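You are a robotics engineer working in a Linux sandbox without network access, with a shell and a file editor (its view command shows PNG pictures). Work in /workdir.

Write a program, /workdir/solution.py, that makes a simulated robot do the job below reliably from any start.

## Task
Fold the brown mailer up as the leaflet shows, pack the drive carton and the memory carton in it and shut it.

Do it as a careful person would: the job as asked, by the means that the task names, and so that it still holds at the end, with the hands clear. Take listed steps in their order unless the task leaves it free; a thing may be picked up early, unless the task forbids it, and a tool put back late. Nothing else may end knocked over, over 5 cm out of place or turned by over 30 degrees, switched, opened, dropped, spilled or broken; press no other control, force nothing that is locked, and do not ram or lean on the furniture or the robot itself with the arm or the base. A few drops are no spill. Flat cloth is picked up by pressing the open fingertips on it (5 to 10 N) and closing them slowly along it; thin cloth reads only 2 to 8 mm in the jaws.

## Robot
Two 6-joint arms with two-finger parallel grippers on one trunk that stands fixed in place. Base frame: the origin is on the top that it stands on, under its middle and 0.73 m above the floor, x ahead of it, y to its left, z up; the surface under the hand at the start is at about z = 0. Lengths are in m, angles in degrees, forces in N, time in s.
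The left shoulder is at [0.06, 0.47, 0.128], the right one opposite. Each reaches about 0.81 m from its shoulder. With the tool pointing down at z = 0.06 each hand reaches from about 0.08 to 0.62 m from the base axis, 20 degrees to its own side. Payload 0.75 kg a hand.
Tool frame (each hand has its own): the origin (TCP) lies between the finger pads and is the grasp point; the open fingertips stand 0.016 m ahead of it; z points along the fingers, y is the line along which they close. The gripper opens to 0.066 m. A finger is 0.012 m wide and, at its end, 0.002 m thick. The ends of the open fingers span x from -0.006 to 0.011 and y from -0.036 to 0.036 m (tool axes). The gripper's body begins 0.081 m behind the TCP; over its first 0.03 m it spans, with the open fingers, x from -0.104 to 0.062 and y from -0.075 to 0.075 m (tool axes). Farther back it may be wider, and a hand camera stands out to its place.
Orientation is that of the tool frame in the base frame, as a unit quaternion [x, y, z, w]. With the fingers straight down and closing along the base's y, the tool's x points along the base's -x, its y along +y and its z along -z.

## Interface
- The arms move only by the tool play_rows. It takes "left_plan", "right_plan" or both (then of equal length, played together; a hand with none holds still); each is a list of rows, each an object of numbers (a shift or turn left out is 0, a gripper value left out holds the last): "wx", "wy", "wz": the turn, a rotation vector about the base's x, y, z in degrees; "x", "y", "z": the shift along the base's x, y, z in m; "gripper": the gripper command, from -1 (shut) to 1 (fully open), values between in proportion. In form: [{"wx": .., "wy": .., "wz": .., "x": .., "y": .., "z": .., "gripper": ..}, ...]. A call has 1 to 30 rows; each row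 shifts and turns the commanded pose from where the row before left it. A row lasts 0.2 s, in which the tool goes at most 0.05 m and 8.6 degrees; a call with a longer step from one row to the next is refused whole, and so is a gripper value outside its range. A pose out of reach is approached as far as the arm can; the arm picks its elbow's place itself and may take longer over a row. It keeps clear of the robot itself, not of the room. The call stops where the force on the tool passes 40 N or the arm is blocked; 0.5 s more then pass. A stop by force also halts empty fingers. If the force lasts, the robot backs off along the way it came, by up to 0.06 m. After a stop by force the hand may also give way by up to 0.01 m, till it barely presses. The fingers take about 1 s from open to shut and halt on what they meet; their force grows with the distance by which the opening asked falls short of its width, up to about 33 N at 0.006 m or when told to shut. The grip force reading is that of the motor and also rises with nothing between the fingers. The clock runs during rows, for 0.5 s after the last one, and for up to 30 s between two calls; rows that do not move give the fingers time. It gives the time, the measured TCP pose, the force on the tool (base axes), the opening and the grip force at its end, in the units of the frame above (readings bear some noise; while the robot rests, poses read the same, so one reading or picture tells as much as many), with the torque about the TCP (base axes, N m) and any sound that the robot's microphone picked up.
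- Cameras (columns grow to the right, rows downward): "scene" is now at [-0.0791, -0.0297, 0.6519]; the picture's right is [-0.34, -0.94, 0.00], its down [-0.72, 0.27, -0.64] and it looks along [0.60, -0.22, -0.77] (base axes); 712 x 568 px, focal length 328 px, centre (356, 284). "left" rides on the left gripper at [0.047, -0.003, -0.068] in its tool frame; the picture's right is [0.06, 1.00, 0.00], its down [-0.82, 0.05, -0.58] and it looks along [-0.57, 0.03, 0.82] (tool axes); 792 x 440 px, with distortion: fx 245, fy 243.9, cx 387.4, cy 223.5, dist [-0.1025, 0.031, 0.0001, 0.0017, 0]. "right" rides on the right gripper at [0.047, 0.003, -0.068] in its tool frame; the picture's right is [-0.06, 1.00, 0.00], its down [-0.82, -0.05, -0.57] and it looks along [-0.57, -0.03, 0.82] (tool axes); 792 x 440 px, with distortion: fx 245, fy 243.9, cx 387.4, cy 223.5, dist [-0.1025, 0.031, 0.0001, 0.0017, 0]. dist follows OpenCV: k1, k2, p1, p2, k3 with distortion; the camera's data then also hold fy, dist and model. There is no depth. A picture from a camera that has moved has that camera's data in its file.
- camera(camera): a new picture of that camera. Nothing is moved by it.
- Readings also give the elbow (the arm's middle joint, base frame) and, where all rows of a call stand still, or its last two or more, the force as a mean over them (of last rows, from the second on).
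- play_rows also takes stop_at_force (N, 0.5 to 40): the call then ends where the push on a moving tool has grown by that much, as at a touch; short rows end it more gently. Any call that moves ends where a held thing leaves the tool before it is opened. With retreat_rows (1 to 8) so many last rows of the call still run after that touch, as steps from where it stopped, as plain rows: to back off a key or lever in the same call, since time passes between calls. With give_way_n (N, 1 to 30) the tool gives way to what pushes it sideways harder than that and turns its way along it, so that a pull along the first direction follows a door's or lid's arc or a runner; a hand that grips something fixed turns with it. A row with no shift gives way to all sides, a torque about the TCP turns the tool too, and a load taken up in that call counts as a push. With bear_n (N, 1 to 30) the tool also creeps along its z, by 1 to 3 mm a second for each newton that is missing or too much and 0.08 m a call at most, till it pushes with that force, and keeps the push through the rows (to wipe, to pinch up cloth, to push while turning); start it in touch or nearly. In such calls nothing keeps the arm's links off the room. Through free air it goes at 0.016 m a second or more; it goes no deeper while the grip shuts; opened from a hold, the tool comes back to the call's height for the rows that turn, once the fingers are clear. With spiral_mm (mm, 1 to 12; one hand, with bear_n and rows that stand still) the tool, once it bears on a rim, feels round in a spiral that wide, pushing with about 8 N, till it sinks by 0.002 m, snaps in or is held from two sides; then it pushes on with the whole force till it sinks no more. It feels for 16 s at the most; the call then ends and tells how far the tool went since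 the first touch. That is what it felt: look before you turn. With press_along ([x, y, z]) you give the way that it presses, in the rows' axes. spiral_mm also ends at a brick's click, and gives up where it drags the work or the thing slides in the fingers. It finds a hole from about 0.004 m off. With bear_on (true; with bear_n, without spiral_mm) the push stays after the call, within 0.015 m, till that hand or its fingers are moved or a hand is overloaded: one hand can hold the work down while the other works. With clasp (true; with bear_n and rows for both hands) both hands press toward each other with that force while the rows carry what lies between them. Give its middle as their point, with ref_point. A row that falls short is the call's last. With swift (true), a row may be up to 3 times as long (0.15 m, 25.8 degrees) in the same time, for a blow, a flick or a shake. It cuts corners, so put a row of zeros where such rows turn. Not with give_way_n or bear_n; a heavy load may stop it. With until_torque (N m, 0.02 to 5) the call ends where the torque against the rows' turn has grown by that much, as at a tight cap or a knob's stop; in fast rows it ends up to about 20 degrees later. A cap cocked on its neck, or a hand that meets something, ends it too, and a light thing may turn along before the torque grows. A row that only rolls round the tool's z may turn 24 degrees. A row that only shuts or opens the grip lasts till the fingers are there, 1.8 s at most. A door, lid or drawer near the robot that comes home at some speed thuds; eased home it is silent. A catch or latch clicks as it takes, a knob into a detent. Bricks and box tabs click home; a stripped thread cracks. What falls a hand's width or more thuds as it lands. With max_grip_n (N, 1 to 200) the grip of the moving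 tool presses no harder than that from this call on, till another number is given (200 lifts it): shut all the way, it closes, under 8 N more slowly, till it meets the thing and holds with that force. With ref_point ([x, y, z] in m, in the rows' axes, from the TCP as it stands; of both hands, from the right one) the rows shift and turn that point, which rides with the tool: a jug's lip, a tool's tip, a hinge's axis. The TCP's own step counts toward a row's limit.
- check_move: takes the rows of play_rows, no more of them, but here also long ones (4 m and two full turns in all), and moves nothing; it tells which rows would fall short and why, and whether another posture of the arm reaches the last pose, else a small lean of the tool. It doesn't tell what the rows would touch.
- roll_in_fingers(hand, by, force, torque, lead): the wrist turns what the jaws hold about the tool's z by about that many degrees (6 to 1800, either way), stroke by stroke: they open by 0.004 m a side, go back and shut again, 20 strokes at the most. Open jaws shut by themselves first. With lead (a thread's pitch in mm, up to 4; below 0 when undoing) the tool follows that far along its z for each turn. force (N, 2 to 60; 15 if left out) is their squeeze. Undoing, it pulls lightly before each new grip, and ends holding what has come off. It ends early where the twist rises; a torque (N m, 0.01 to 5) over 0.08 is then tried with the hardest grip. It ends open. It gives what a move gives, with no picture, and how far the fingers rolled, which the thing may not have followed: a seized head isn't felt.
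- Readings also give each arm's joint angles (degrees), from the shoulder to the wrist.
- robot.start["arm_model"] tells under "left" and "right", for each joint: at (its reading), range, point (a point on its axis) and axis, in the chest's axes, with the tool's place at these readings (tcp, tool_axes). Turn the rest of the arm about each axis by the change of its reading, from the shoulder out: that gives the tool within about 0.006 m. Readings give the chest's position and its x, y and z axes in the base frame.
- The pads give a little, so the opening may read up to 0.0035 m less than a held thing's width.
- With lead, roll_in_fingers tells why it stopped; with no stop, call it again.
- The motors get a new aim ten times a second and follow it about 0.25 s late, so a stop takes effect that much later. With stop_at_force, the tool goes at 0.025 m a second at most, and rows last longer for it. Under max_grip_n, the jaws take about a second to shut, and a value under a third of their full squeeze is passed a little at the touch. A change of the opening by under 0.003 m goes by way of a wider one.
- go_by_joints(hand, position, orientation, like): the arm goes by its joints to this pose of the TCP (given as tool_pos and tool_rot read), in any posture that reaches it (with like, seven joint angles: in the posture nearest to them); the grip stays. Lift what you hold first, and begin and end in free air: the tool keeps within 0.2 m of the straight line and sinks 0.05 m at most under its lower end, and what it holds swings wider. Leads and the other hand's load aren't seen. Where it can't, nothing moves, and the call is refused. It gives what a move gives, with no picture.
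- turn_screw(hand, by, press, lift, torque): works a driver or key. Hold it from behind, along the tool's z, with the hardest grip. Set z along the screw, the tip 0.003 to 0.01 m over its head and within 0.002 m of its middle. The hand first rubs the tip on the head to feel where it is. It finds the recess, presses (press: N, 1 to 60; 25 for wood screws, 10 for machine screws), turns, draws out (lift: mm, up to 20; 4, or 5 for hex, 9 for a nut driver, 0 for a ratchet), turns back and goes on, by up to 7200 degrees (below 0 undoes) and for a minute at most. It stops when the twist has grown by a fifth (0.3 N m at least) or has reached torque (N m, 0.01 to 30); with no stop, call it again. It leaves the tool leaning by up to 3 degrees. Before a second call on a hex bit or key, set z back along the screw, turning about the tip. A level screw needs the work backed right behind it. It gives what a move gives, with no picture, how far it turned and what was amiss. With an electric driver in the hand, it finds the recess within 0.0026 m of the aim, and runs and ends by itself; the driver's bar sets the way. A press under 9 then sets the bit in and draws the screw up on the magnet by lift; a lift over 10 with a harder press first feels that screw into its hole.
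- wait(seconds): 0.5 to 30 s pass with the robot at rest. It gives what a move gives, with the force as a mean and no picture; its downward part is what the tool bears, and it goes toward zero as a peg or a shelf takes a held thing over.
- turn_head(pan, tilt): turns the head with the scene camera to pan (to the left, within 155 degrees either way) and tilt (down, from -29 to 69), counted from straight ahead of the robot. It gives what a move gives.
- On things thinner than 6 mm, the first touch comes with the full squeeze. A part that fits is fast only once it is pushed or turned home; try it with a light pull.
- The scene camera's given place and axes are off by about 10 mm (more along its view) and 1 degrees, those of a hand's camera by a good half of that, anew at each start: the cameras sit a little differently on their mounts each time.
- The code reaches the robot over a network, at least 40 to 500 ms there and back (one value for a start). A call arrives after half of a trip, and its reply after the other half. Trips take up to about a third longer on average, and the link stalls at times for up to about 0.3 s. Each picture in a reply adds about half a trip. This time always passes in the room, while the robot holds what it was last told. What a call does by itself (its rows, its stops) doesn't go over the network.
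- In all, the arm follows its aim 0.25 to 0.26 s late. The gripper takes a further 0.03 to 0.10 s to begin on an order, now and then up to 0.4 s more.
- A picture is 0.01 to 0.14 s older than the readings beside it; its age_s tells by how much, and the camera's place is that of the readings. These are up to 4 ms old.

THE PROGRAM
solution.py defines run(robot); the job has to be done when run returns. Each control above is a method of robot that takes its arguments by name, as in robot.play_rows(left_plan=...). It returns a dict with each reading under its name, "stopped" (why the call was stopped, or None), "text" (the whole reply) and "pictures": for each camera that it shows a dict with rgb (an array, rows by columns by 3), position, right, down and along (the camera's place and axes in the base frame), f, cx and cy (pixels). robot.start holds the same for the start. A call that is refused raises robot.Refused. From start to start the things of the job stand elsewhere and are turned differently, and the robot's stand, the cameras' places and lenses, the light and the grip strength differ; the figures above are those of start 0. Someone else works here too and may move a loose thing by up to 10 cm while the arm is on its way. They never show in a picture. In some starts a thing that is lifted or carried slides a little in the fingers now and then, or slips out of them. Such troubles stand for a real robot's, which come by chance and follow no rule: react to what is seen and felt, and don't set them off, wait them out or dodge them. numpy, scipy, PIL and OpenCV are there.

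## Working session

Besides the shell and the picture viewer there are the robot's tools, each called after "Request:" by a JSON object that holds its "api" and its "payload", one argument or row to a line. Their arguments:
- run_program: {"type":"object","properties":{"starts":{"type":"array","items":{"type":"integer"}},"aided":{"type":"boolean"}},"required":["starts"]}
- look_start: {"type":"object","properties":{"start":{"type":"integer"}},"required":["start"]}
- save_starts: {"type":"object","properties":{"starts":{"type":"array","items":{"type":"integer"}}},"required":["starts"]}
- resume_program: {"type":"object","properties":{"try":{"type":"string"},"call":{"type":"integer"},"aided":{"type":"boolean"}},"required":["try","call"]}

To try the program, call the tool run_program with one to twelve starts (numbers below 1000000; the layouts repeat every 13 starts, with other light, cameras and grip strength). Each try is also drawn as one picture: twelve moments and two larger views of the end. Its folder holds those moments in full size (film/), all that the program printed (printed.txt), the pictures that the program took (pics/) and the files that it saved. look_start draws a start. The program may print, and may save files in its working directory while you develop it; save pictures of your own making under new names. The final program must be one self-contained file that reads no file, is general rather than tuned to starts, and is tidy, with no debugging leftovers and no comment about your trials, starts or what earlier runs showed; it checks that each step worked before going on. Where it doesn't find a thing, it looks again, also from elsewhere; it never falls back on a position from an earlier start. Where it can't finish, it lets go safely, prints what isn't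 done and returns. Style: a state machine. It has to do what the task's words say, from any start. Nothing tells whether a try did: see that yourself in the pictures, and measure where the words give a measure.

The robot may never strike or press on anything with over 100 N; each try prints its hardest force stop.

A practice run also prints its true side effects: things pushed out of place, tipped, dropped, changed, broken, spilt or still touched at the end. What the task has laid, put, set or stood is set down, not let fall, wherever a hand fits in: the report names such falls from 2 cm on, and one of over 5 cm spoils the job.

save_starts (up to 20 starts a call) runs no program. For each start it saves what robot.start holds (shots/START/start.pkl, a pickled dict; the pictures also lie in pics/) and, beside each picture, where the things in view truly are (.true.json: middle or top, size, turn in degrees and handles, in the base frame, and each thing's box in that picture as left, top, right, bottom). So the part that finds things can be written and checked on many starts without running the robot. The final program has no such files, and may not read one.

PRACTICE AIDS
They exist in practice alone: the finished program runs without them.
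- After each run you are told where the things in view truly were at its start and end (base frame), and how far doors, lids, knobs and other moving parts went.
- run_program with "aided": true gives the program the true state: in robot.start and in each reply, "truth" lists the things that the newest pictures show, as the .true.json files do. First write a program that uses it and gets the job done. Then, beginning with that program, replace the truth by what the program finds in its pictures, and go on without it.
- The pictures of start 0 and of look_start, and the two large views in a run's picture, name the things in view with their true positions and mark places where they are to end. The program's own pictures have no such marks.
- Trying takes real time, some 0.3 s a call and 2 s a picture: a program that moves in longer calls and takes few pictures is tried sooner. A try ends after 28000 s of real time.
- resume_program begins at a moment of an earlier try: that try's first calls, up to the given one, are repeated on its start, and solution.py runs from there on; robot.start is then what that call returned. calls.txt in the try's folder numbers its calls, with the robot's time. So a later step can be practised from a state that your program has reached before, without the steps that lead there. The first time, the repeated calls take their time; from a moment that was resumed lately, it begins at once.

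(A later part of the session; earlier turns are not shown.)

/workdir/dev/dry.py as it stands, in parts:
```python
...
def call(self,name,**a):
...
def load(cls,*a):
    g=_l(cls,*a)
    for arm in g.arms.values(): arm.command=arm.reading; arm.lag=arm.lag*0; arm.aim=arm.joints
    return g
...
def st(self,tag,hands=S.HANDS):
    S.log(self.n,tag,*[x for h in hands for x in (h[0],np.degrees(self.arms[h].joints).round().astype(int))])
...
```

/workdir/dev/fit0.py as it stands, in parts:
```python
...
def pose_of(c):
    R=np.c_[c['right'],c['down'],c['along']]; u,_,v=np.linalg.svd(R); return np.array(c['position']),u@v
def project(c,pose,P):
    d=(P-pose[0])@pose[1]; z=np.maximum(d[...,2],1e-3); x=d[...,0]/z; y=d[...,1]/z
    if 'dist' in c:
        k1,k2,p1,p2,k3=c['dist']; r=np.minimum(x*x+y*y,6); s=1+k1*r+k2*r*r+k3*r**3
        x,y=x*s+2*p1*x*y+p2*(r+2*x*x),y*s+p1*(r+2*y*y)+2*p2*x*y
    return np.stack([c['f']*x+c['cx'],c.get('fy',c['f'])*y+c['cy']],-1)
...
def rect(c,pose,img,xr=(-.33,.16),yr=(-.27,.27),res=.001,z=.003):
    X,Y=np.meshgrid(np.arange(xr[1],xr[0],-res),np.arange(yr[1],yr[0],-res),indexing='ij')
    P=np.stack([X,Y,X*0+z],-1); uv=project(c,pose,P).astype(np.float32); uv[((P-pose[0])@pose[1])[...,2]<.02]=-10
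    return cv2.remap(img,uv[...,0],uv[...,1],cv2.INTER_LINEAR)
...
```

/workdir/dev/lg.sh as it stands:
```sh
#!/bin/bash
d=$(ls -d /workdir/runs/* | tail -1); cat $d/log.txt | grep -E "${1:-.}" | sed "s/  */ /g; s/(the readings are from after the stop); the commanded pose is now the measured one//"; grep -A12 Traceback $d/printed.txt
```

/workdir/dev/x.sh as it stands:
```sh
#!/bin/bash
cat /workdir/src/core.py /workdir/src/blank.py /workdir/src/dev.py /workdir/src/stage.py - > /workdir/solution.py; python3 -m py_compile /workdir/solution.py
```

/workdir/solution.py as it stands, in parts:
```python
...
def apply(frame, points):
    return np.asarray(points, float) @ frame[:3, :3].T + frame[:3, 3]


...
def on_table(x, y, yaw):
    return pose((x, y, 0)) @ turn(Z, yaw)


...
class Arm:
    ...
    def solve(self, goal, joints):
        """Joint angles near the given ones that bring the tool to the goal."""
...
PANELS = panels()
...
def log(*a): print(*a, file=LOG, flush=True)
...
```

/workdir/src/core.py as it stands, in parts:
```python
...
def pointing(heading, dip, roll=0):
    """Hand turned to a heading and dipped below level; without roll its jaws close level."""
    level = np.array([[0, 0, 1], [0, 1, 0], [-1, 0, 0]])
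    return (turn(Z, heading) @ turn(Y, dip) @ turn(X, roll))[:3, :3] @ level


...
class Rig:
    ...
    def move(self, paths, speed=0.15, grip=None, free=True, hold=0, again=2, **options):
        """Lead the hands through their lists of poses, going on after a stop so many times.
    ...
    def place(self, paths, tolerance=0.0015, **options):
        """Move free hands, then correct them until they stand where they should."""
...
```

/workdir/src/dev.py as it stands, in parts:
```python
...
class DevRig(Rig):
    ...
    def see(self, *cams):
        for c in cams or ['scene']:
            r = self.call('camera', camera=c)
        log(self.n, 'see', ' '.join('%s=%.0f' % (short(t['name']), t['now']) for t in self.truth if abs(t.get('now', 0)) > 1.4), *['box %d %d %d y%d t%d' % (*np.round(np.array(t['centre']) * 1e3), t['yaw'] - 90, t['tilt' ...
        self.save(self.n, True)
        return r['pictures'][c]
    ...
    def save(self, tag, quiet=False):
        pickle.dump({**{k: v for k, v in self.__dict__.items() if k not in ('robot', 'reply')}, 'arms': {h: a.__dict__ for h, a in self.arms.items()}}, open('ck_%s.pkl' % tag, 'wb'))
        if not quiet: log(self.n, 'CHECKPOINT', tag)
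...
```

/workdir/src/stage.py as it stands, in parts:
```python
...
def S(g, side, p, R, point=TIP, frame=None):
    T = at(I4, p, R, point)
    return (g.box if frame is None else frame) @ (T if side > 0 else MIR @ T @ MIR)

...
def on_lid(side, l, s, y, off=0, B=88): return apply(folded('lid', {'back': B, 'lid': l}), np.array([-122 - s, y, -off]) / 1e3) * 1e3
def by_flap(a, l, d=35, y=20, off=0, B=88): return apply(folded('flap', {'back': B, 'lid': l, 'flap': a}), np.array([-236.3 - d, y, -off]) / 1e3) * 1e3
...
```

View /workdir/pics/a.png

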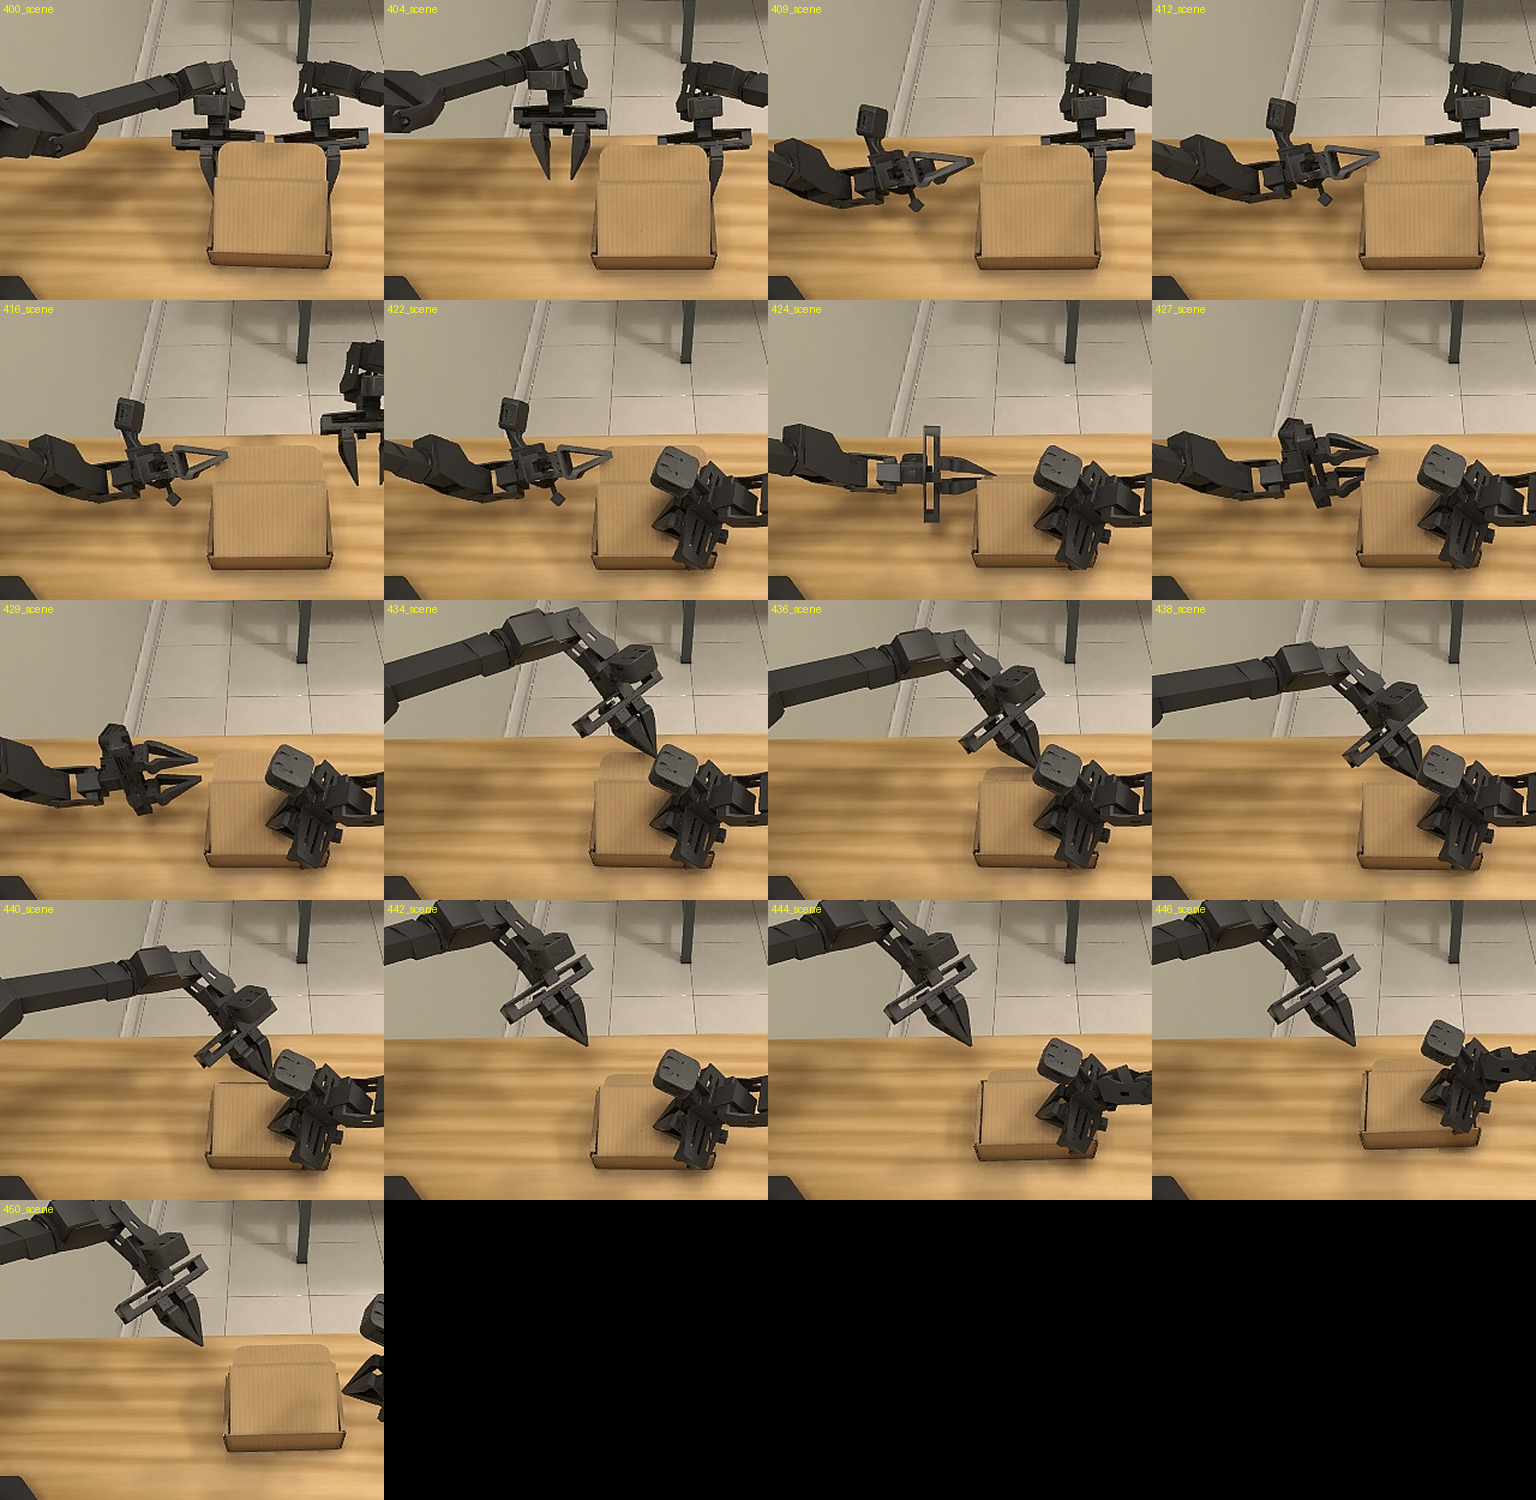

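```bash
cd /workdir; dev/x.sh <<E
def run(robot):
    g=DevRig.load(robot,72,366); h='left'; l=56; R1, R2 = pointing(-70, 55), pointing(-130, 42)
    lid = lambda l, s, o: S(g, -1, on_lid(-1, l, s, 0, o, 87), R1)
    tip = lambda a, l, d, o: S(g, 1, by_flap(a, l, d, 0, o, 87), R2)
    g.move({h: [tip(a, l - 3, 38, 1) for a in (65,85,105,125)]+[tip(135,53,36,1)]}, speed=.06, hold=1, free=False); g.st('tuck'); g.see()
    g.move({h: [tip(135, 65, 32, 1)], 'right': [lid(65, 45, -2)]}, speed=.03, free=False, hold=1); g.st('in'); g.see()
    g.move({h: [tip(125, 75, 24, 1)], 'right': [lid(75, 45, -4)]}, speed=.03, free=False, hold=1); g.st('in'); g.see()
    R3=pointing(-110, 50)
    g.place({h: [tip(110, 73, 20, 25), S(g, 1, (70, 50, 135), R2), S(g, 1, (40, 55, 115), R3)]}, tolerance=.004); g.see()
    g.move({h: S(g, 1, (42, 55, 54), R3)}, speed=.04, hold=3); g.st('press'); g.see()
    g.move({'right': S(g, -1, (-25, 0, 110), R1)}, speed=.05, free=False)
    g.move({h: S(g, 1, (42, 55, 100), R3)}, speed=.05, free=False); g.see()
    g.move({h: S(g, 1, (20, 150, 150), R3), 'right': S(g, -1, (-20, 150, 150), R1)}, speed=.1, free=False); g.call('wait', seconds=10); g.see('left', 'scene')
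E
python3 dev/dry.py
```

```text
367 WARN gap 7 L.d405/R.d405 row 8/10
368 WARN right pitch 14 gap 3 L.d405/R.d405 row 3/5
369 WARN gap 4 L.d405/R.d405 row 0/4
370 WARN gap 13 L.d405/R.d405 row 8/9
371 WARN gap 4 L.d405/R.d405 row 2/11
372 WARN gap 9 L.d405/R.d405 row 0/4
373 WARN gap 2 L.d405/R.d405 row 4/5
374 WARN gap 17 L.d405/R.d405 row 0/8
```

Request:
{"api": "resume_program", "payload": {
  "try": "runs/072_start8",
  "call": 366,
  "aided": true
}}

```text
start 8: the program ran to its end; ended at 504 s after 18 calls; force stops 0; side effects: none; picture: runs/073_start8/film.png
truly, at the start (base frame, m): brown mailer middle [0.331, 0.002, 0.002], turned 82.0 degrees; drive carton middle [0.315, -0.391, 0.013], turned 81.0 degrees; brown mailer inside top [0.327, 0.003, 0.003], turned 82.0 degrees; memory carton middle [0.216, -0.375, 0.013], turned 81.0 degrees; order tray middle [0.266, -0.383, 0.006], turned 81.0 degrees; brown mailer right inner wall middle [0.357, 0.2, 0.002], turned to 0.0 degrees (shut 90.0, open 0.0); brown mailer left inner wall middle [0.304, -0.195, 0.002], turned to 0.0 degrees (shut 90.0, open 0.0); brown mailer left wall top middle [0.309, -0.161, 0.002], turned to 0.0 degrees (shut 90.0, open 0.0); brown mailer right wall top middle [0.353, 0.166, 0.002], turned to 0.0 degrees (shut 90.0, open 0.0); brown mailer left outer wall middle [0.313, -0.127, 0.002], turned to -0.0 degrees (shut 90.0, open 0.0); brown mailer right outer wall middle [0.348, 0.131, 0.002], turned to -0.0 degrees (shut 90.0, open 0.0); brown mailer left front ear middle [0.403, -0.13, 0.002], turned to -0.0 degrees (shut 90.0, open 0.0); brown mailer right front ear middle [0.435, 0.11, 0.002], turned to -0.0 degrees (shut 90.0, open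 0.0); brown mailer right back ear middle [0.259, 0.134, 0.002], turned to 0.0 degrees (shut 90.0, open 0.0); brown mailer left back ear middle [0.226, -0.106, 0.002], turned to 0.0 degrees (shut 90.0, open 0.0)
truly, at the end (base frame, m): brown mailer middle [0.219, 0.0, 0.002], turned 90.0 degrees; drive carton middle [0.221, 0.032, 0.012], turned -1.0 degrees; memory carton middle [0.221, -0.04, 0.012], turned -2.0 degrees; brown mailer left wall top middle [0.218, -0.096, 0.065], turned to 79.4 degrees (shut 90.0, open 0.0); brown mailer right wall top middle [0.219, 0.095, 0.065], turned to 80.0 degrees (shut 90.0, open 0.0); brown mailer left lid wing middle [0.218, -0.088, 0.06], turned to 88.6 degrees (shut 90.0, open 0.0); brown mailer right lid wing middle [0.22, 0.087, 0.06], turned to 88.6 degrees (shut 90.0, open 0.0); brown mailer left outer wall middle [0.218, -0.099, 0.033], turned to 89.6 degrees (shut 90.0, open 0.0); brown mailer right front ear middle [0.256, 0.094, 0.035], turned to 89.6 degrees (shut 90.0, open 0.0); brown mailer left inner wall middle [0.218, -0.092, 0.035], turned to 99.8 degrees (shut 90.0, open 0.0); brown mailer right outer wall middle [0.219, 0.098, 0.033], turned to 89.6 degrees (shut 90.0, open 0.0); brown mailer right inner wall middle [0.219, 0.091, 0.035], turned to 99.3 degrees (shut 90.0, open 0.0); brown mailer tuck flap middle [0.292, -0.001, 0.089], turned to 39.4 degrees (shut 90.0, open 0.0); brown mailer lid middle [0.211, 0.0, 0.082], turned to 75.3 degrees (shut 90.0, open 0.0); brown mailer front wall middle [0.281, -0.001, 0.033], turned to 83.4 degrees (shut 90.0, open 0.0); brown mailer back wall middle [0.158, 0.0, 0.033], turned to 87.2 degrees (shut 90.0, open 0.0)
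truly, parts that move: brown mailer right inner wall turns from 90 (shut) to 0 (open) degrees: 0 at the start, 0 to 99.3 on the way, 99.3 at the end; brown mailer left inner wall turns from 90 (shut) to 0 (open) degrees: 0 at the start, 0 to 100.1 on the way, 99.8 at the end; brown mailer left wall top turns from 90 (shut) to 0 (open) degrees: 0 at the start, 0 to 79.4 on the way, 79.4 at the end; brown mailer right wall top turns from 90 (shut) to 0 (open) degrees: 0 at the start, 0 to 80 on the way, 80 at the end; brown mailer left outer wall turns from 90 (shut) to 0 (open) degrees: -0 at the start, -0 to 89.6 on the way, 89.6 at the end; brown mailer right outer wall turns from 90 (shut) to 0 (open) degrees: -0 at the start, -0 to 89.6 on the way, 89.6 at the end; brown mailer left front ear turns from 90 (shut) to 0 (open) degrees: -0 at the start, -0 to 89.5 on the way, 89.5 at the end; brown mailer right front ear turns from 90 (shut) to 0 (open) degrees: -0 at the start, -0 to 89.6 on the way, 89.6 at the end
```

```bash
cd /workdir; dev/lg.sh | sed -E 's/[lr]\.(S|in|top|fe|be)=[0-9]+ //g'; python3 dev/m.py - 4 1.0 s-7~:130,110,450,360 l-1:230,100,550,350
```

```text
367 tuck L [ 32.1 3.8 106.1] e [7.4 3.8 4.3] F [ 18 -11 1] o0.1 R [-31.4 5.6 98.3] e [-2. 5.6 3. ] F [-3 -2 3] o0.1
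368 see Lid=60 Flap=94 B=87 r.lid wing=88 l.lid wing=88 box 217 5 2 y-2 t0
369 in L [39.5 0.8 96. ] e [7.9 0.8 9.3] F [-3 8 2] o0.1 R [-21.9 2.1 91.3] e [0.4 2.1 6.2] F [ -5 -14 2] o0.1
370 see Lid=70 Flap=80 B=87 r.lid wing=88 l.lid wing=88 box 218 2 2 y-2 t0
371 in L [43.2 0.2 84.7] e [1.4 0.2 8.7] F [-12 12 1] o0.1 R [-13.2 -2.8 79.7] e [ 5.5 -2.7 3.7] F [-1 6 10] o0.1
372 see Lid=82 Flap=51 B=87 r.lid wing=89 l.lid wing=89 box 220 -1 2 y-1 t0
375 see Lid=83 B=87 Flap=50 r.lid wing=89 l.lid wing=89 box 220 -1 2 y-1 t0
376 press L [46.7 53.3 72.2] e [ 4.7 -1.7 18.2] F [ 3 4 21] o0.1 R [-11.2 -4.9 75.3] e [ 7.5 -4.9 -0.6] F [0 3 6] o0.1
377 see Lid=89 Flap=28 B=87 l.lid wing=89 r.lid wing=89 box 220 -2 2 y-1 t0
380 see Lid=75 Flap=39 l.lid wing=89 r.lid wing=89 B=87 box 219 0 2 y0 t0
384 see r.lid wing=89 l.lid wing=89 Flap=39 box 219 0 2 y0 t0
(1280, 500)
```

View /workdir/pics/a.png

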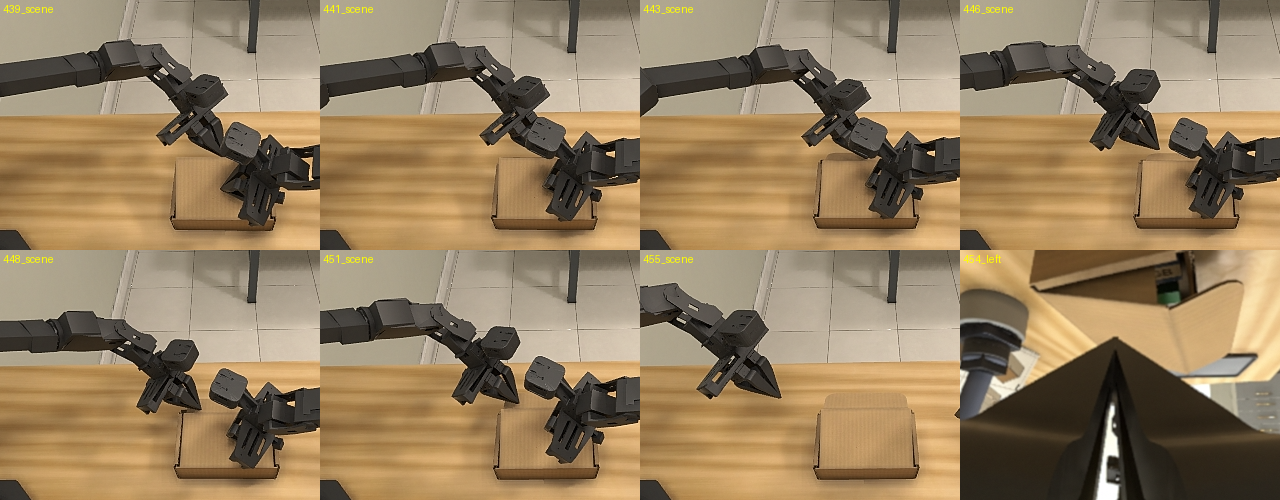

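```bash
cd /workdir; python3 - <<'E'
import pickle,glob
d=pickle.load(open('runs/073_start8/ck_368.pkl','rb'))
for t in d['truth']:
    if any(k in t['name'] for k in ('lid','flap','front wall')) or t['name']=='brown mailer': print(t)
E
ls pics | head -50
```

```text
{'name': 'brown mailer', 'centre': [0.217, 0.005, 0.002], 'size': [0.196, 0.118, 0.003], 'yaw': 88.0, 'tilt': 0, 'foot_top_z': [0.0, 0.003]}
{'name': 'brown mailer lid', 'centre': [0.202, 0.005, 0.096], 'moves': 'turns', 'axis': [0.03, 1.0, 0.0], 'pivot': [0.154, 0.007, 0.064], 'now': 60.5, 'shut_open': [90.0, 0.0]}
{'name': 'brown mailer tuck flap', 'centre': [0.264, 0.004, 0.102], 'handles': [[0.274, 0.003, 0.084]], 'moves': 'turns', 'axis': [0.03, 1.0, 0.0], 'pivot': [0.25, 0.004, 0.126], 'now': 93.8, 'shut_open': [90.0, 0.0]}
{'name': 'brown mailer left lid wing', 'centre': [0.213, -0.083, 0.076], 'handles': [[0.236, -0.084, 0.064]], 'moves': 'turns', 'axis': [0.84, -0.02, 0.54], 'pivot': [0.199, -0.082, 0.095], 'now': 88.2, 'shut_open': [90.0, 0.0]}
{'name': 'brown mailer right lid wing', 'centre': [0.218, 0.093, 0.076], 'handles': [[0.24, 0.093, 0.064]], 'moves': 'turns', 'axis': [-0.84, 0.02, -0.54], 'pivot': [0.203, 0.092, 0.095], 'now': 88.2, 'shut_open': [90.0, 0.0]}
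a.png
ov0.png
ov1.png
```

```bash
cd /workdir; dev/x.sh <<E
def run(robot):
    g=DevRig.load(robot,72,366); h='left'; l=56; R1, R2 = pointing(-70, 55), pointing(-130, 42)
    lid = lambda l, s, o: S(g, -1, on_lid(-1, l, s, 0, o, 87), R1)
    tip = lambda a, l, d, o: S(g, 1, by_flap(a, l, d, 0, o, 87), R2)
    g.place({h: [tip(a, 53, 48, 2.5) for a in (45,65,85,104)]}, speed=.06, tolerance=.003); g.st('tuck'); g.see()
    g.place({h: [tip(106, 66, 44, 2.5)], 'right': [lid(66, 45, 0)]}, speed=.03, tolerance=.003); g.st('in'); g.see()
    g.move({h: [tip(100, 75, 28, 2.5)], 'right': [lid(76, 45, -3)]}, speed=.03, free=False, hold=1); g.st('in'); g.see()
    R3=pointing(-100, 40)
    g.place({h: [tip(90, 73, 20, 15), S(g, 1, (70, 60, 135), R2), S(g, 1, (40, 60, 115), R3)]}, tolerance=.004); g.see()
    g.move({h: S(g, 1, (42, 60, 54), R3)}, speed=.04, hold=3); g.st('press'); g.see()
    g.move({'right': S(g, -1, (-25, 0, 110), R1)}, speed=.05, free=False)
    g.move({h: S(g, 1, (42, 60, 100), R3)}, speed=.05, free=False); g.see()
    g.move({h: S(g, 1, (20, 150, 150), R3), 'right': S(g, -1, (-20, 150, 150), R1)}, speed=.1, free=False); g.call('wait', seconds=10); g.see('left', 'scene')
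E
python3 dev/dry.py
```

```text
368 WARN right pitch 14
371 WARN gap 15 L.d405/R.d405 row 5/11
373 WARN gap 17 L.d405/R.d405 row 4/5
```

Request:
{"api": "resume_program", "payload": {
  "try": "runs/072_start8",
  "call": 366,
  "aided": true
}}

```text
start 8: the program ran to its end; ended at 504 s after 20 calls; force stops 0; side effects: none; picture: runs/074_start8/film.png
truly, at the start (base frame, m): brown mailer middle [0.331, 0.002, 0.002], turned 82.0 degrees; drive carton middle [0.315, -0.391, 0.013], turned 81.0 degrees; brown mailer inside top [0.327, 0.003, 0.003], turned 82.0 degrees; memory carton middle [0.216, -0.375, 0.013], turned 81.0 degrees; order tray middle [0.266, -0.383, 0.006], turned 81.0 degrees; brown mailer right inner wall middle [0.357, 0.2, 0.002], turned to 0.0 degrees (shut 90.0, open 0.0); brown mailer left inner wall middle [0.304, -0.195, 0.002], turned to 0.0 degrees (shut 90.0, open 0.0); brown mailer left wall top middle [0.309, -0.161, 0.002], turned to 0.0 degrees (shut 90.0, open 0.0); brown mailer right wall top middle [0.353, 0.166, 0.002], turned to 0.0 degrees (shut 90.0, open 0.0); brown mailer left outer wall middle [0.313, -0.127, 0.002], turned to -0.0 degrees (shut 90.0, open 0.0); brown mailer right outer wall middle [0.348, 0.131, 0.002], turned to -0.0 degrees (shut 90.0, open 0.0); brown mailer left front ear middle [0.403, -0.13, 0.002], turned to -0.0 degrees (shut 90.0, open 0.0); brown mailer right front ear middle [0.435, 0.11, 0.002], turned to -0.0 degrees (shut 90.0, open 0.0); brown mailer right back ear middle [0.259, 0.134, 0.002], turned to 0.0 degrees (shut 90.0, open 0.0); brown mailer left back ear middle [0.226, -0.106, 0.002], turned to 0.0 degrees (shut 90.0, open 0.0)
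truly, at the end (base frame, m): brown mailer middle [0.224, 0.004, 0.002], turned 89.0 degrees; brown mailer left wall top middle [0.223, -0.092, 0.065], turned to 79.4 degrees (shut 90.0, open 0.0); brown mailer right wall top middle [0.225, 0.099, 0.065], turned to 79.9 degrees (shut 90.0, open 0.0); brown mailer right front ear middle [0.262, 0.098, 0.035], turned to 89.6 degrees (shut 90.0, open 0.0); brown mailer left lid wing middle [0.218, -0.084, 0.039], turned to 89.0 degrees (shut 90.0, open 0.0); brown mailer left outer wall middle [0.223, -0.095, 0.033], turned to 89.6 degrees (shut 90.0, open 0.0); brown mailer left back ear middle [0.189, -0.091, 0.033], turned to 89.5 degrees (shut 90.0, open 0.0); brown mailer left inner wall middle [0.223, -0.088, 0.035], turned to 99.9 degrees (shut 90.0, open 0.0); brown mailer right outer wall middle [0.225, 0.102, 0.033], turned to 89.6 degrees (shut 90.0, open 0.0); brown mailer right inner wall middle [0.225, 0.095, 0.035], turned to 99.3 degrees (shut 90.0, open 0.0); brown mailer left front ear middle [0.26, -0.092, 0.035], turned to 89.5 degrees (shut 90.0, open 0.0); brown mailer lid middle [0.219, 0.004, 0.062], turned to 95.5 degrees (shut 90.0, open 0.0); brown mailer tuck flap middle [0.278, 0.003, 0.032], turned to 83.4 degrees (shut 90.0, open 0.0); brown mailer front wall middle [0.287, 0.003, 0.033], turned to 83.3 degrees (shut 90.0, open 0.0); brown mailer back wall middle [0.164, 0.004, 0.033], turned to 86.8 degrees (shut 90.0, open 0.0); order tray middle [0.266, -0.383, 0.006], turned 81.0 degrees
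truly, parts that move: brown mailer right inner wall turns from 90 (shut) to 0 (open) degrees: 0 at the start, 0 to 99.3 on the way, 99.3 at the end; brown mailer left inner wall turns from 90 (shut) to 0 (open) degrees: 0 at the start, 0 to 100 on the way, 99.9 at the end; brown mailer left wall top turns from 90 (shut) to 0 (open) degrees: 0 at the start, 0 to 79.4 on the way, 79.4 at the end; brown mailer right wall top turns from 90 (shut) to 0 (open) degrees: 0 at the start, 0 to 80 on the way, 79.9 at the end; brown mailer left outer wall turns from 90 (shut) to 0 (open) degrees: -0 at the start, -0 to 89.6 on the way, 89.6 at the end; brown mailer right outer wall turns from 90 (shut) to 0 (open) degrees: -0 at the start, -0 to 89.6 on the way, 89.6 at the end; brown mailer left front ear turns from 90 (shut) to 0 (open) degrees: -0 at the start, -0 to 89.5 on the way, 89.5 at the end; brown mailer right front ear turns from 90 (shut) to 0 (open) degrees: -0 at the start, -0 to 89.6 on the way, 89.6 at the end
```

```bash
cd /workdir; dev/lg.sh | sed -E 's/[lr]\.(S|in|top|fe|be)=[0-9]+ //g'; python3 dev/m.py - 4 1.0 s-7~:130,110,450,360 l-1:230,0,550,250
```

```text
368 tuck L [49.8 0.4 96.6] e [-0.1 0.4 0.1] F [10 -4 4] o0.1 R [-28. 4.4 97.7] e [1.4 4.4 2.4] F [-2 -3 3] o0.1
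369 see Flap=95 Lid=56 F=83 B=87 r.lid wing=88 l.lid wing=88 box 228 5 2 y-1 t0
372 in L [51.3 -1.8 73.2] e [-0.5 -1.8 -0.7] F [-10 12 1] o0.1 R [-22.4 0.6 86.6] e [0.5 0.6 0.5] F [ -1 -12 4] o0.1
373 see Flap=93 Lid=72 F=83 B=87 r.lid wing=88 l.lid wing=88 box 225 5 2 y-1 t0
374 in L [51.2 -2.4 74. ] e [-3.1 -2.4 1.4] F [-13 11 0] o0.1 R [-21.6 1.1 77.7] e [-2.8 1.1 1.6] F [ 0 10 13] o0.1
375 see Lid=82 Flap=92 F=83 B=87 r.lid wing=89 l.lid wing=89 box 225 4 2 y-1 t0
377 see Lid=83 B=87 Flap=91 r.lid wing=89 l.lid wing=89 F=83 box 225 4 2 y-1 t0
378 press L [43.2 60.6 59.4] e [1.2 0.6 5.4] F [2 1 9] o0.1 R [-21.8 -3. 68.1] e [-3. -3. -8.] F [0 2 4] o0.1
379 see Lid=96 B=87 l.lid wing=89 F=83 Flap=83 r.lid wing=89 box 224 4 2 y-1 t0
382 see Lid=96 B=87 l.lid wing=89 F=83 Flap=83 r.lid wing=89 box 224 4 2 y-1 t0
386 see r.lid wing=89 Lid=96 Flap=83 F=83 B=87 box 224 4 2 y-1 t0
(1280, 500)
```

View /workdir/pics/a.png

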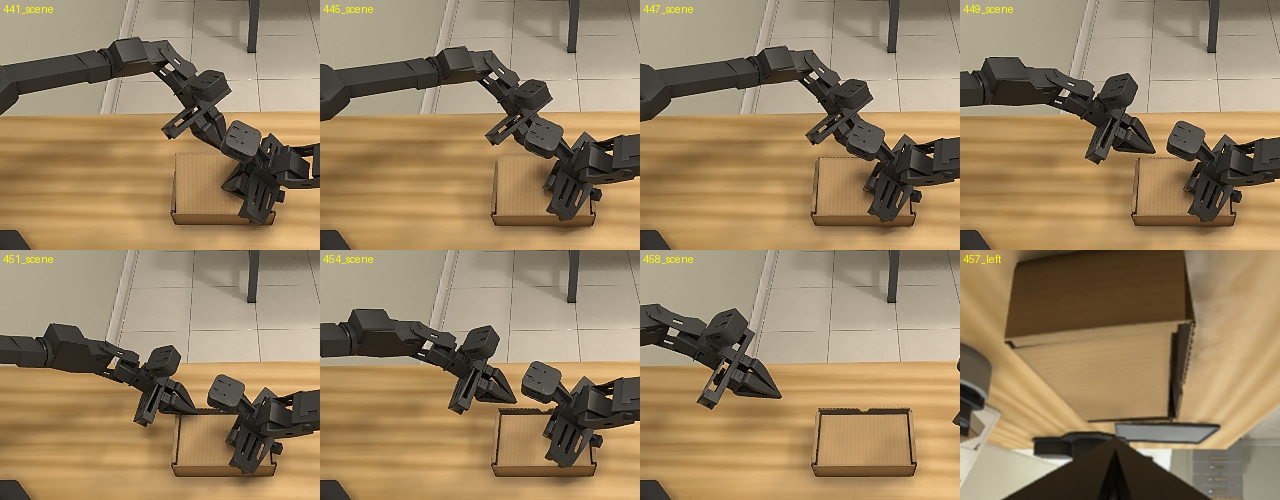

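```bash
cd /workdir
ls shots/0 shots/0/pics; python3 - <<'E'
from PIL import Image
import glob
W=Image.new('RGB',(5*356,3*284))
for i in range(13):
    im=Image.open(glob.glob(f'/workdir/shots/{i}/pics/*scene.png')[0]).convert('RGB').resize((356,284),Image.LANCZOS); W.paste(im,(356*(i%5),284*(i//5)))
W.save('/workdir/pics/a.png')
E
```

```text
shots/0:
pics
start.pkl

shots/0/pics:
000_left.json
000_left.png
000_left.true.json
000_right.json
000_right.png
000_right.true.json
000_scene.json
000_scene.png
000_scene.true.json
```

View /workdir/pics/a.png

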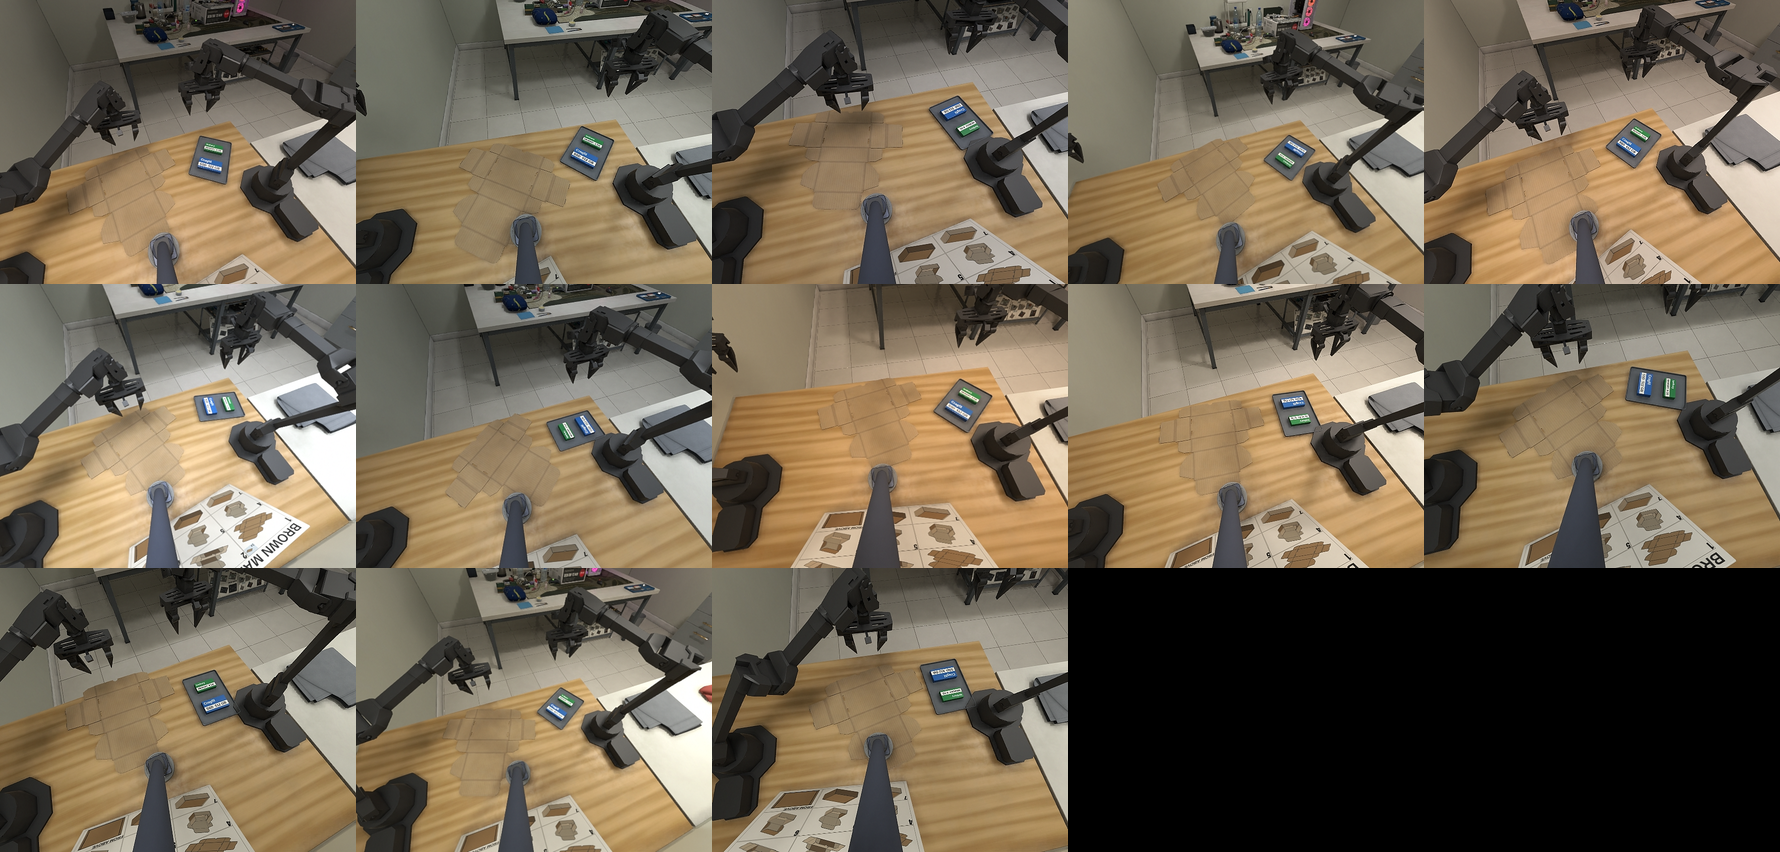

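```bash
cd /workdir; python3 - <<'E'
import pickle,numpy as np,cv2,sys
sys.path.insert(0,'dev')
from fit0 import *
ims=[]
for i in range(13):
    s=pickle.load(open(f'shots/{i}/start.pkl','rb')); c=s['pictures']['scene']; l=s['pictures']['left']
    print(i,np.round(c['position'],3),c['f'],c['rgb'].shape,s['head pan, tilt'],s['chest position'],np.round(s['left_tool_pos'],2),np.round(s['right_tool_pos'],2),np.round(s['arm_model']['left']['point'][0],3),l['f'],l['rgb'].shape,'dist' in c)
    r=rect(c,pose_of(c),c['rgb'],xr=(-.12,.52),yr=(-.5,.4),res=.0025)
    cv2.circle(r,(160,208),3,(255,0,0),-1); ims.append(r)
ims+=[ims[0]*0]*2
cv2.imwrite('pics/a.png',np.vstack([np.hstack(ims[j*5:j*5+5]) for j in range(3)])[...,::-1])
print({k:v for k,v in c.items() if k!='rgb'}); print({k:v for k,v in l.items() if k!='rgb'})
E
```

```text
0 [-0.079 -0.03   0.652] 327.7 (568, 712, 3) [-20.2, 50.4] [0.0001, -0.0001, 0.1281] [0.35 0.03 0.21] [ 0.33 -0.25  0.28] [ 0.06   0.47  -0.048] 245.0 (440, 792, 3) False
1 [-0.081 -0.017  0.645] 321.8 (568, 712, 3) [-11.9, 55.1] [-0.0003, 0.0, 0.1282] [0.4  0.47 0.27] [ 0.32 -0.39  0.28] [ 0.06   0.47  -0.048] 245.0 (440, 792, 3) False
2 [-0.09  -0.018  0.637] 350.4 (568, 712, 3) [-14.3, 61.3] [0.0, -0.0001, 0.128] [0.29 0.01 0.21] [ 0.39 -0.39  0.27] [ 0.06   0.47  -0.048] 245.0 (440, 792, 3) False
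3 [-0.08  -0.03   0.651] 288.0 (568, 712, 3) [-20.1, 50.8] [0.0, -0.0001, 0.1281] [0.4  0.47 0.2 ] [ 0.35 -0.32  0.3 ] [ 0.06   0.47  -0.048] 245.0 (440, 792, 3) False
4 [-0.087 -0.031  0.643] 324.9 (568, 712, 3) [-23.1, 56.4] [0.0001, -0.0, 0.128] [0.29 0.01 0.21] [ 0.4  -0.38  0.26] [ 0.06   0.47  -0.048] 245.0 (440, 792, 3) False
5 [-0.09 -0.03  0.64] 305.8 (568, 712, 3) [-23.2, 58.8] [-0.0, -0.0, 0.1281] [0.29 0.   0.21] [ 0.31 -0.43  0.27] [ 0.06   0.47  -0.048] 245.0 (440, 792, 3) False
6 [-0.085 -0.028  0.644] 307.8 (568, 712, 3) [-20.3, 55.8] [-0.0, 0.0, 0.1279] [0.4  0.47 0.25] [ 0.31 -0.36  0.26] [ 0.06   0.47  -0.048] 245.0 (440, 792, 3) False
7 [-0.091 -0.012  0.635] 330.3 (568, 712, 3) [-10.3, 63.0] [-0.0001, -0.0001, 0.128] [0.4  0.47 0.23] [ 0.39 -0.37  0.23] [ 0.06   0.47  -0.048] 245.0 (440, 792, 3) False
8 [-0.089 -0.023  0.639] 322.4 (568, 712, 3) [-18.1, 59.8] [-0.0, -0.0, 0.1279] [0.4  0.47 0.25] [ 0.33 -0.46  0.25] [ 0.06   0.47  -0.048] 245.0 (440, 792, 3) False
9 [-0.099 -0.015  0.629] 349.8 (568, 712, 3) [-14.0, 67.6] [0.0003, -0.0, 0.1279] [ 0.29 -0.01  0.21] [ 0.4  -0.39  0.24] [ 0.06   0.47  -0.048] 245.0 (440, 792, 3) False
10 [-0.098 -0.028  0.633] 324.2 (568, 712, 3) [-24.4, 64.5] [-0.0, -0.0001, 0.1278] [0.35 0.06 0.21] [ 0.34 -0.25  0.26] [ 0.06   0.47  -0.048] 245.0 (440, 792, 3) False
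11 [-0.087 -0.028  0.642] 271.6 (568, 712, 3) [-21.2, 57.2] [0.0001, 0.0001, 0.1279] [0.35 0.06 0.21] [ 0.34 -0.32  0.29] [ 0.06   0.47  -0.048] 245.0 (440, 792, 3) False
12 [-0.1   -0.011  0.628] 337.7 (568, 712, 3) [-10.4, 68.8] [0.0001, -0.0001, 0.128] [ 0.29 -0.01  0.21] [ 0.37 -0.41  0.28] [ 0.06   0.47  -0.048] 245.0 (440, 792, 3) False
{'position': array([-0.0996, -0.0112,  0.6281]), 'right': array([-0.1814, -0.9834,  0.    ]), 'down': array([-0.9166,  0.1691, -0.3624]), 'along': array([ 0.3563, -0.0657, -0.932 ]), 'f': 337.7, 'cx': 356.0, 'cy': 284.0, 'age_s': 0.107}
{'position': array([ 0.2436, -0.0171,  0.2734]), 'right': array([-0.058 ,  0.9982,  0.016 ]), 'down': array([0.8208, 0.0386, 0.57  ]), 'along': array([ 0.5684,  0.0461, -0.8215]), 'f': 245.0, 'cx': 387.4, 'cy': 223.5, 'fy': 243.9, 'dist': array([-0.1025,  0.031 ,  0.0001,  0.0017,  0.    ]), 'model': 'radial', 'age_s': 0.106}
```

View /workdir/pics/a.png

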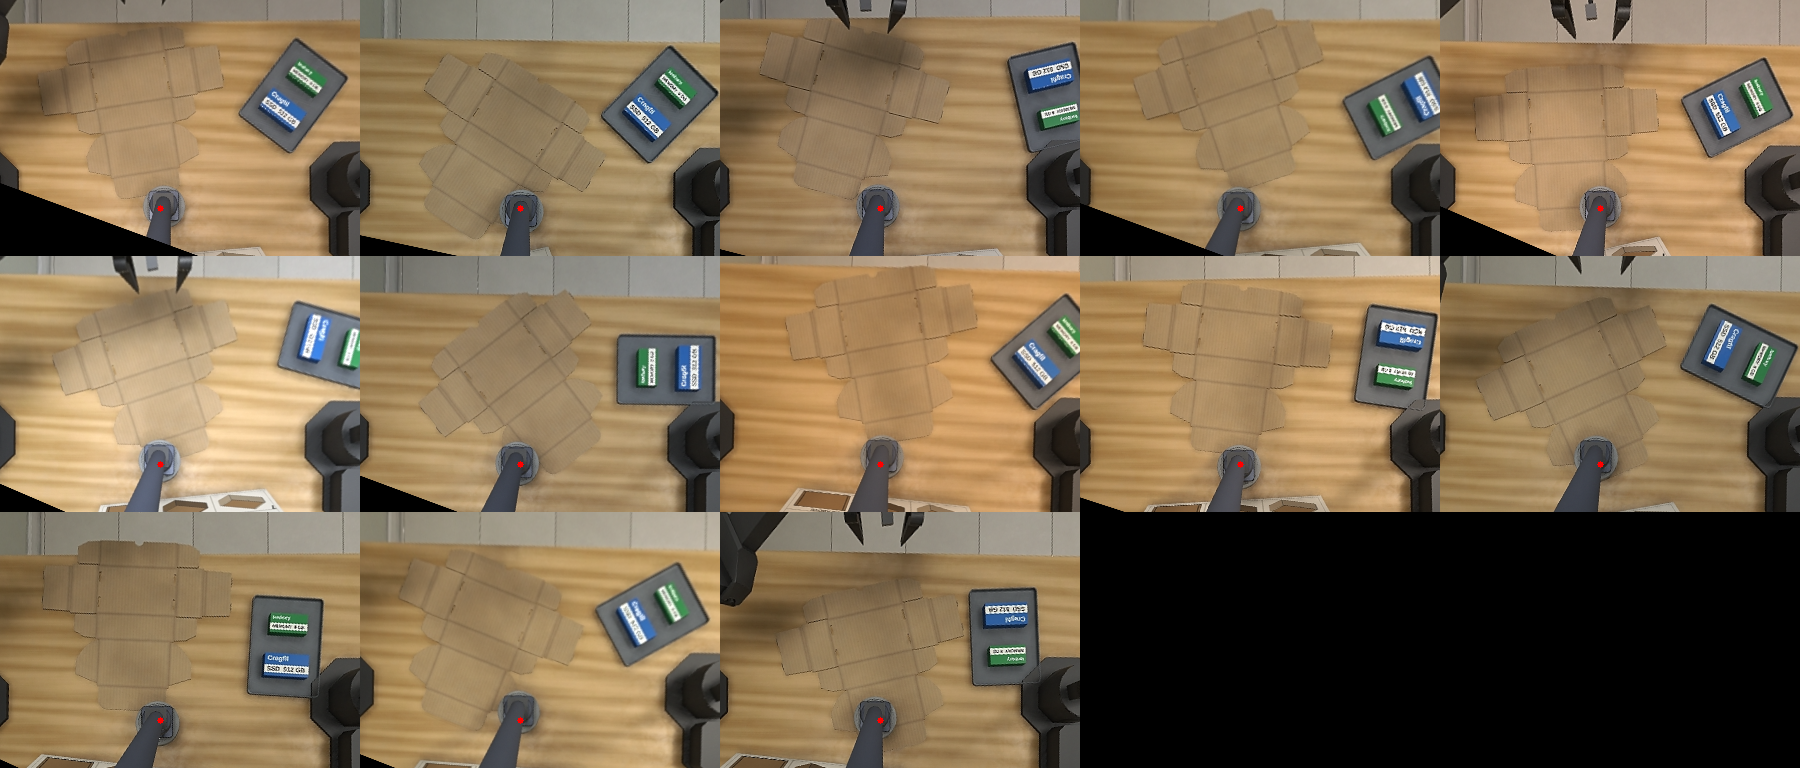

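```bash
cd /workdir; cat > dev/col.py <<'E'
import pickle,numpy as np,cv2,sys,json
sys.path.insert(0,'/workdir/dev'); sys.path.insert(0,'/workdir')
from fit0 import *
import solution as S
LAY=[(.326,.081,8.4),(.221,.018,-32.1),(.324,.054,-15.9),(.349,.031,18.6),(.24,.087,3.2),(.293,.042,18.6),(.252,.035,38.6),(.337,.013,11.5),(.331,.002,-7.7),(.237,.065,24.6),(.331,.054,-2.5),(.255,.075,-20.2),(.215,.014,13.2)]
ims=[]
for i in range(13):
    s=pickle.load(open(f'shots/{i}/start.pkl','rb')); c=s['pictures']['scene']; im=c['rgb'].astype(np.float32)+1
    B=S.on_table(*LAY[i]); m=np.zeros(im.shape[:2],np.uint8)
    for n,p in S.PANELS.items():
        cv2.fillPoly(m,[np.int32(project(c,pose_of(c),S.apply(B,[(x/1e3,y/1e3,.003) for x,y in p[3]])))],1)
    L=np.log(cv2.GaussianBlur(im,(0,0),1)); warm=(L[...,0]-L[...,2]>.3)&(im[...,0]>60); warm=cv2.erode(warm.astype(np.uint8),np.ones((7,7)))>0
    a=(cv2.erode(m,np.ones((17,17)))>0)&warm; b=(cv2.dilate(m,np.ones((17,17)))==0)&(cv2.dilate(m,np.ones((81,81)))>0)&warm
    uv=np.stack([L[...,0]-L[...,1],L[...,1]-L[...,2]],-1)
    C=np.cov(uv[a].T)+np.cov(uv[b].T); d=uv[a].mean(0)-uv[b].mean(0); w=np.linalg.solve(C,d); w/=np.linalg.norm(w)
    print(i,'card',uv[a].mean(0),uv[a].std(0),'wood',uv[b].mean(0),uv[b].std(0),'w',w,'sep %.1f'%(w@d/np.sqrt(w@C@w/2)), 'G',L[a][:,1].mean().round(2),L[b][:,1].mean().round(2))
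    f=(uv@np.array([.8,-.6])); f=(f-f[b].mean())/(f[a].mean()-f[b].mean())
    ims.append(rect(c,pose_of(c),np.clip(f*130+60,0,255).astype(np.uint8),xr=(-.12,.52),yr=(-.5,.4),res=.0025))
ims+=[ims[0]*0]*2
cv2.imwrite('pics/a.png',np.vstack([np.hstack(ims[j*5:j*5+5]) for j in range(3)]))
E
python3 dev/col.py
```

```text
0 card [0.2 0.3] [0. 0.] wood [0.2 0.4] [0.  0.1] w [-0.7 -0.7] sep 1.7 G 4.9 4.97
1 card [0.1 0.3] [0. 0.] wood [0.2 0.4] [0.  0.1] w [ 0.5 -0.9] sep 2.5 G 4.82 4.87
2 card [0.2 0.3] [0. 0.] wood [0.2 0.4] [0. 0.] w [ 0.7 -0.7] sep 3.1 G 4.73 4.81
3 card [0.2 0.3] [0. 0.] wood [0.2 0.4] [0.  0.1] w [ 0.7 -0.7] sep 2.3 G 4.86 4.93
4 card [0.2 0.3] [0. 0.] wood [0.3 0.4] [0.  0.1] w [-0.5 -0.9] sep 1.9 G 4.96 4.96
5 card [0.1 0.2] [0. 0.] wood [0.2 0.3] [0.  0.1] w [-1.  -0.1] sep 2.1 G 5.15 5.19
6 card [0.2 0.3] [0. 0.] wood [0.2 0.4] [0.  0.1] w [ 0.7 -0.8] sep 2.5 G 4.88 4.95
7 card [0.3 0.4] [0. 0.] wood [0.3 0.5] [0.  0.1] w [ 0.9 -0.5] sep 1.1 G 4.9 4.99
8 card [0.2 0.3] [0. 0.] wood [0.2 0.4] [0.  0.1] w [-0.9 -0.4] sep 2.2 G 4.92 5.0
9 card [0.2 0.3] [0. 0.] wood [0.2 0.4] [0.  0.1] w [ 0.3 -1. ] sep 2.4 G 4.83 4.81
10 card [0.2 0.3] [0. 0.] wood [0.2 0.4] [0.  0.1] w [ 0.8 -0.7] sep 2.7 G 4.78 4.86
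11 card [0.2 0.3] [0. 0.] wood [0.2 0.4] [0.  0.1] w [ 0.5 -0.8] sep 2.6 G 4.9 4.93
12 card [0.2 0.3] [0. 0.] wood [0.2 0.4] [0.  0.1] w [ 0.6 -0.8] sep 2.4 G 4.78 4.79
```

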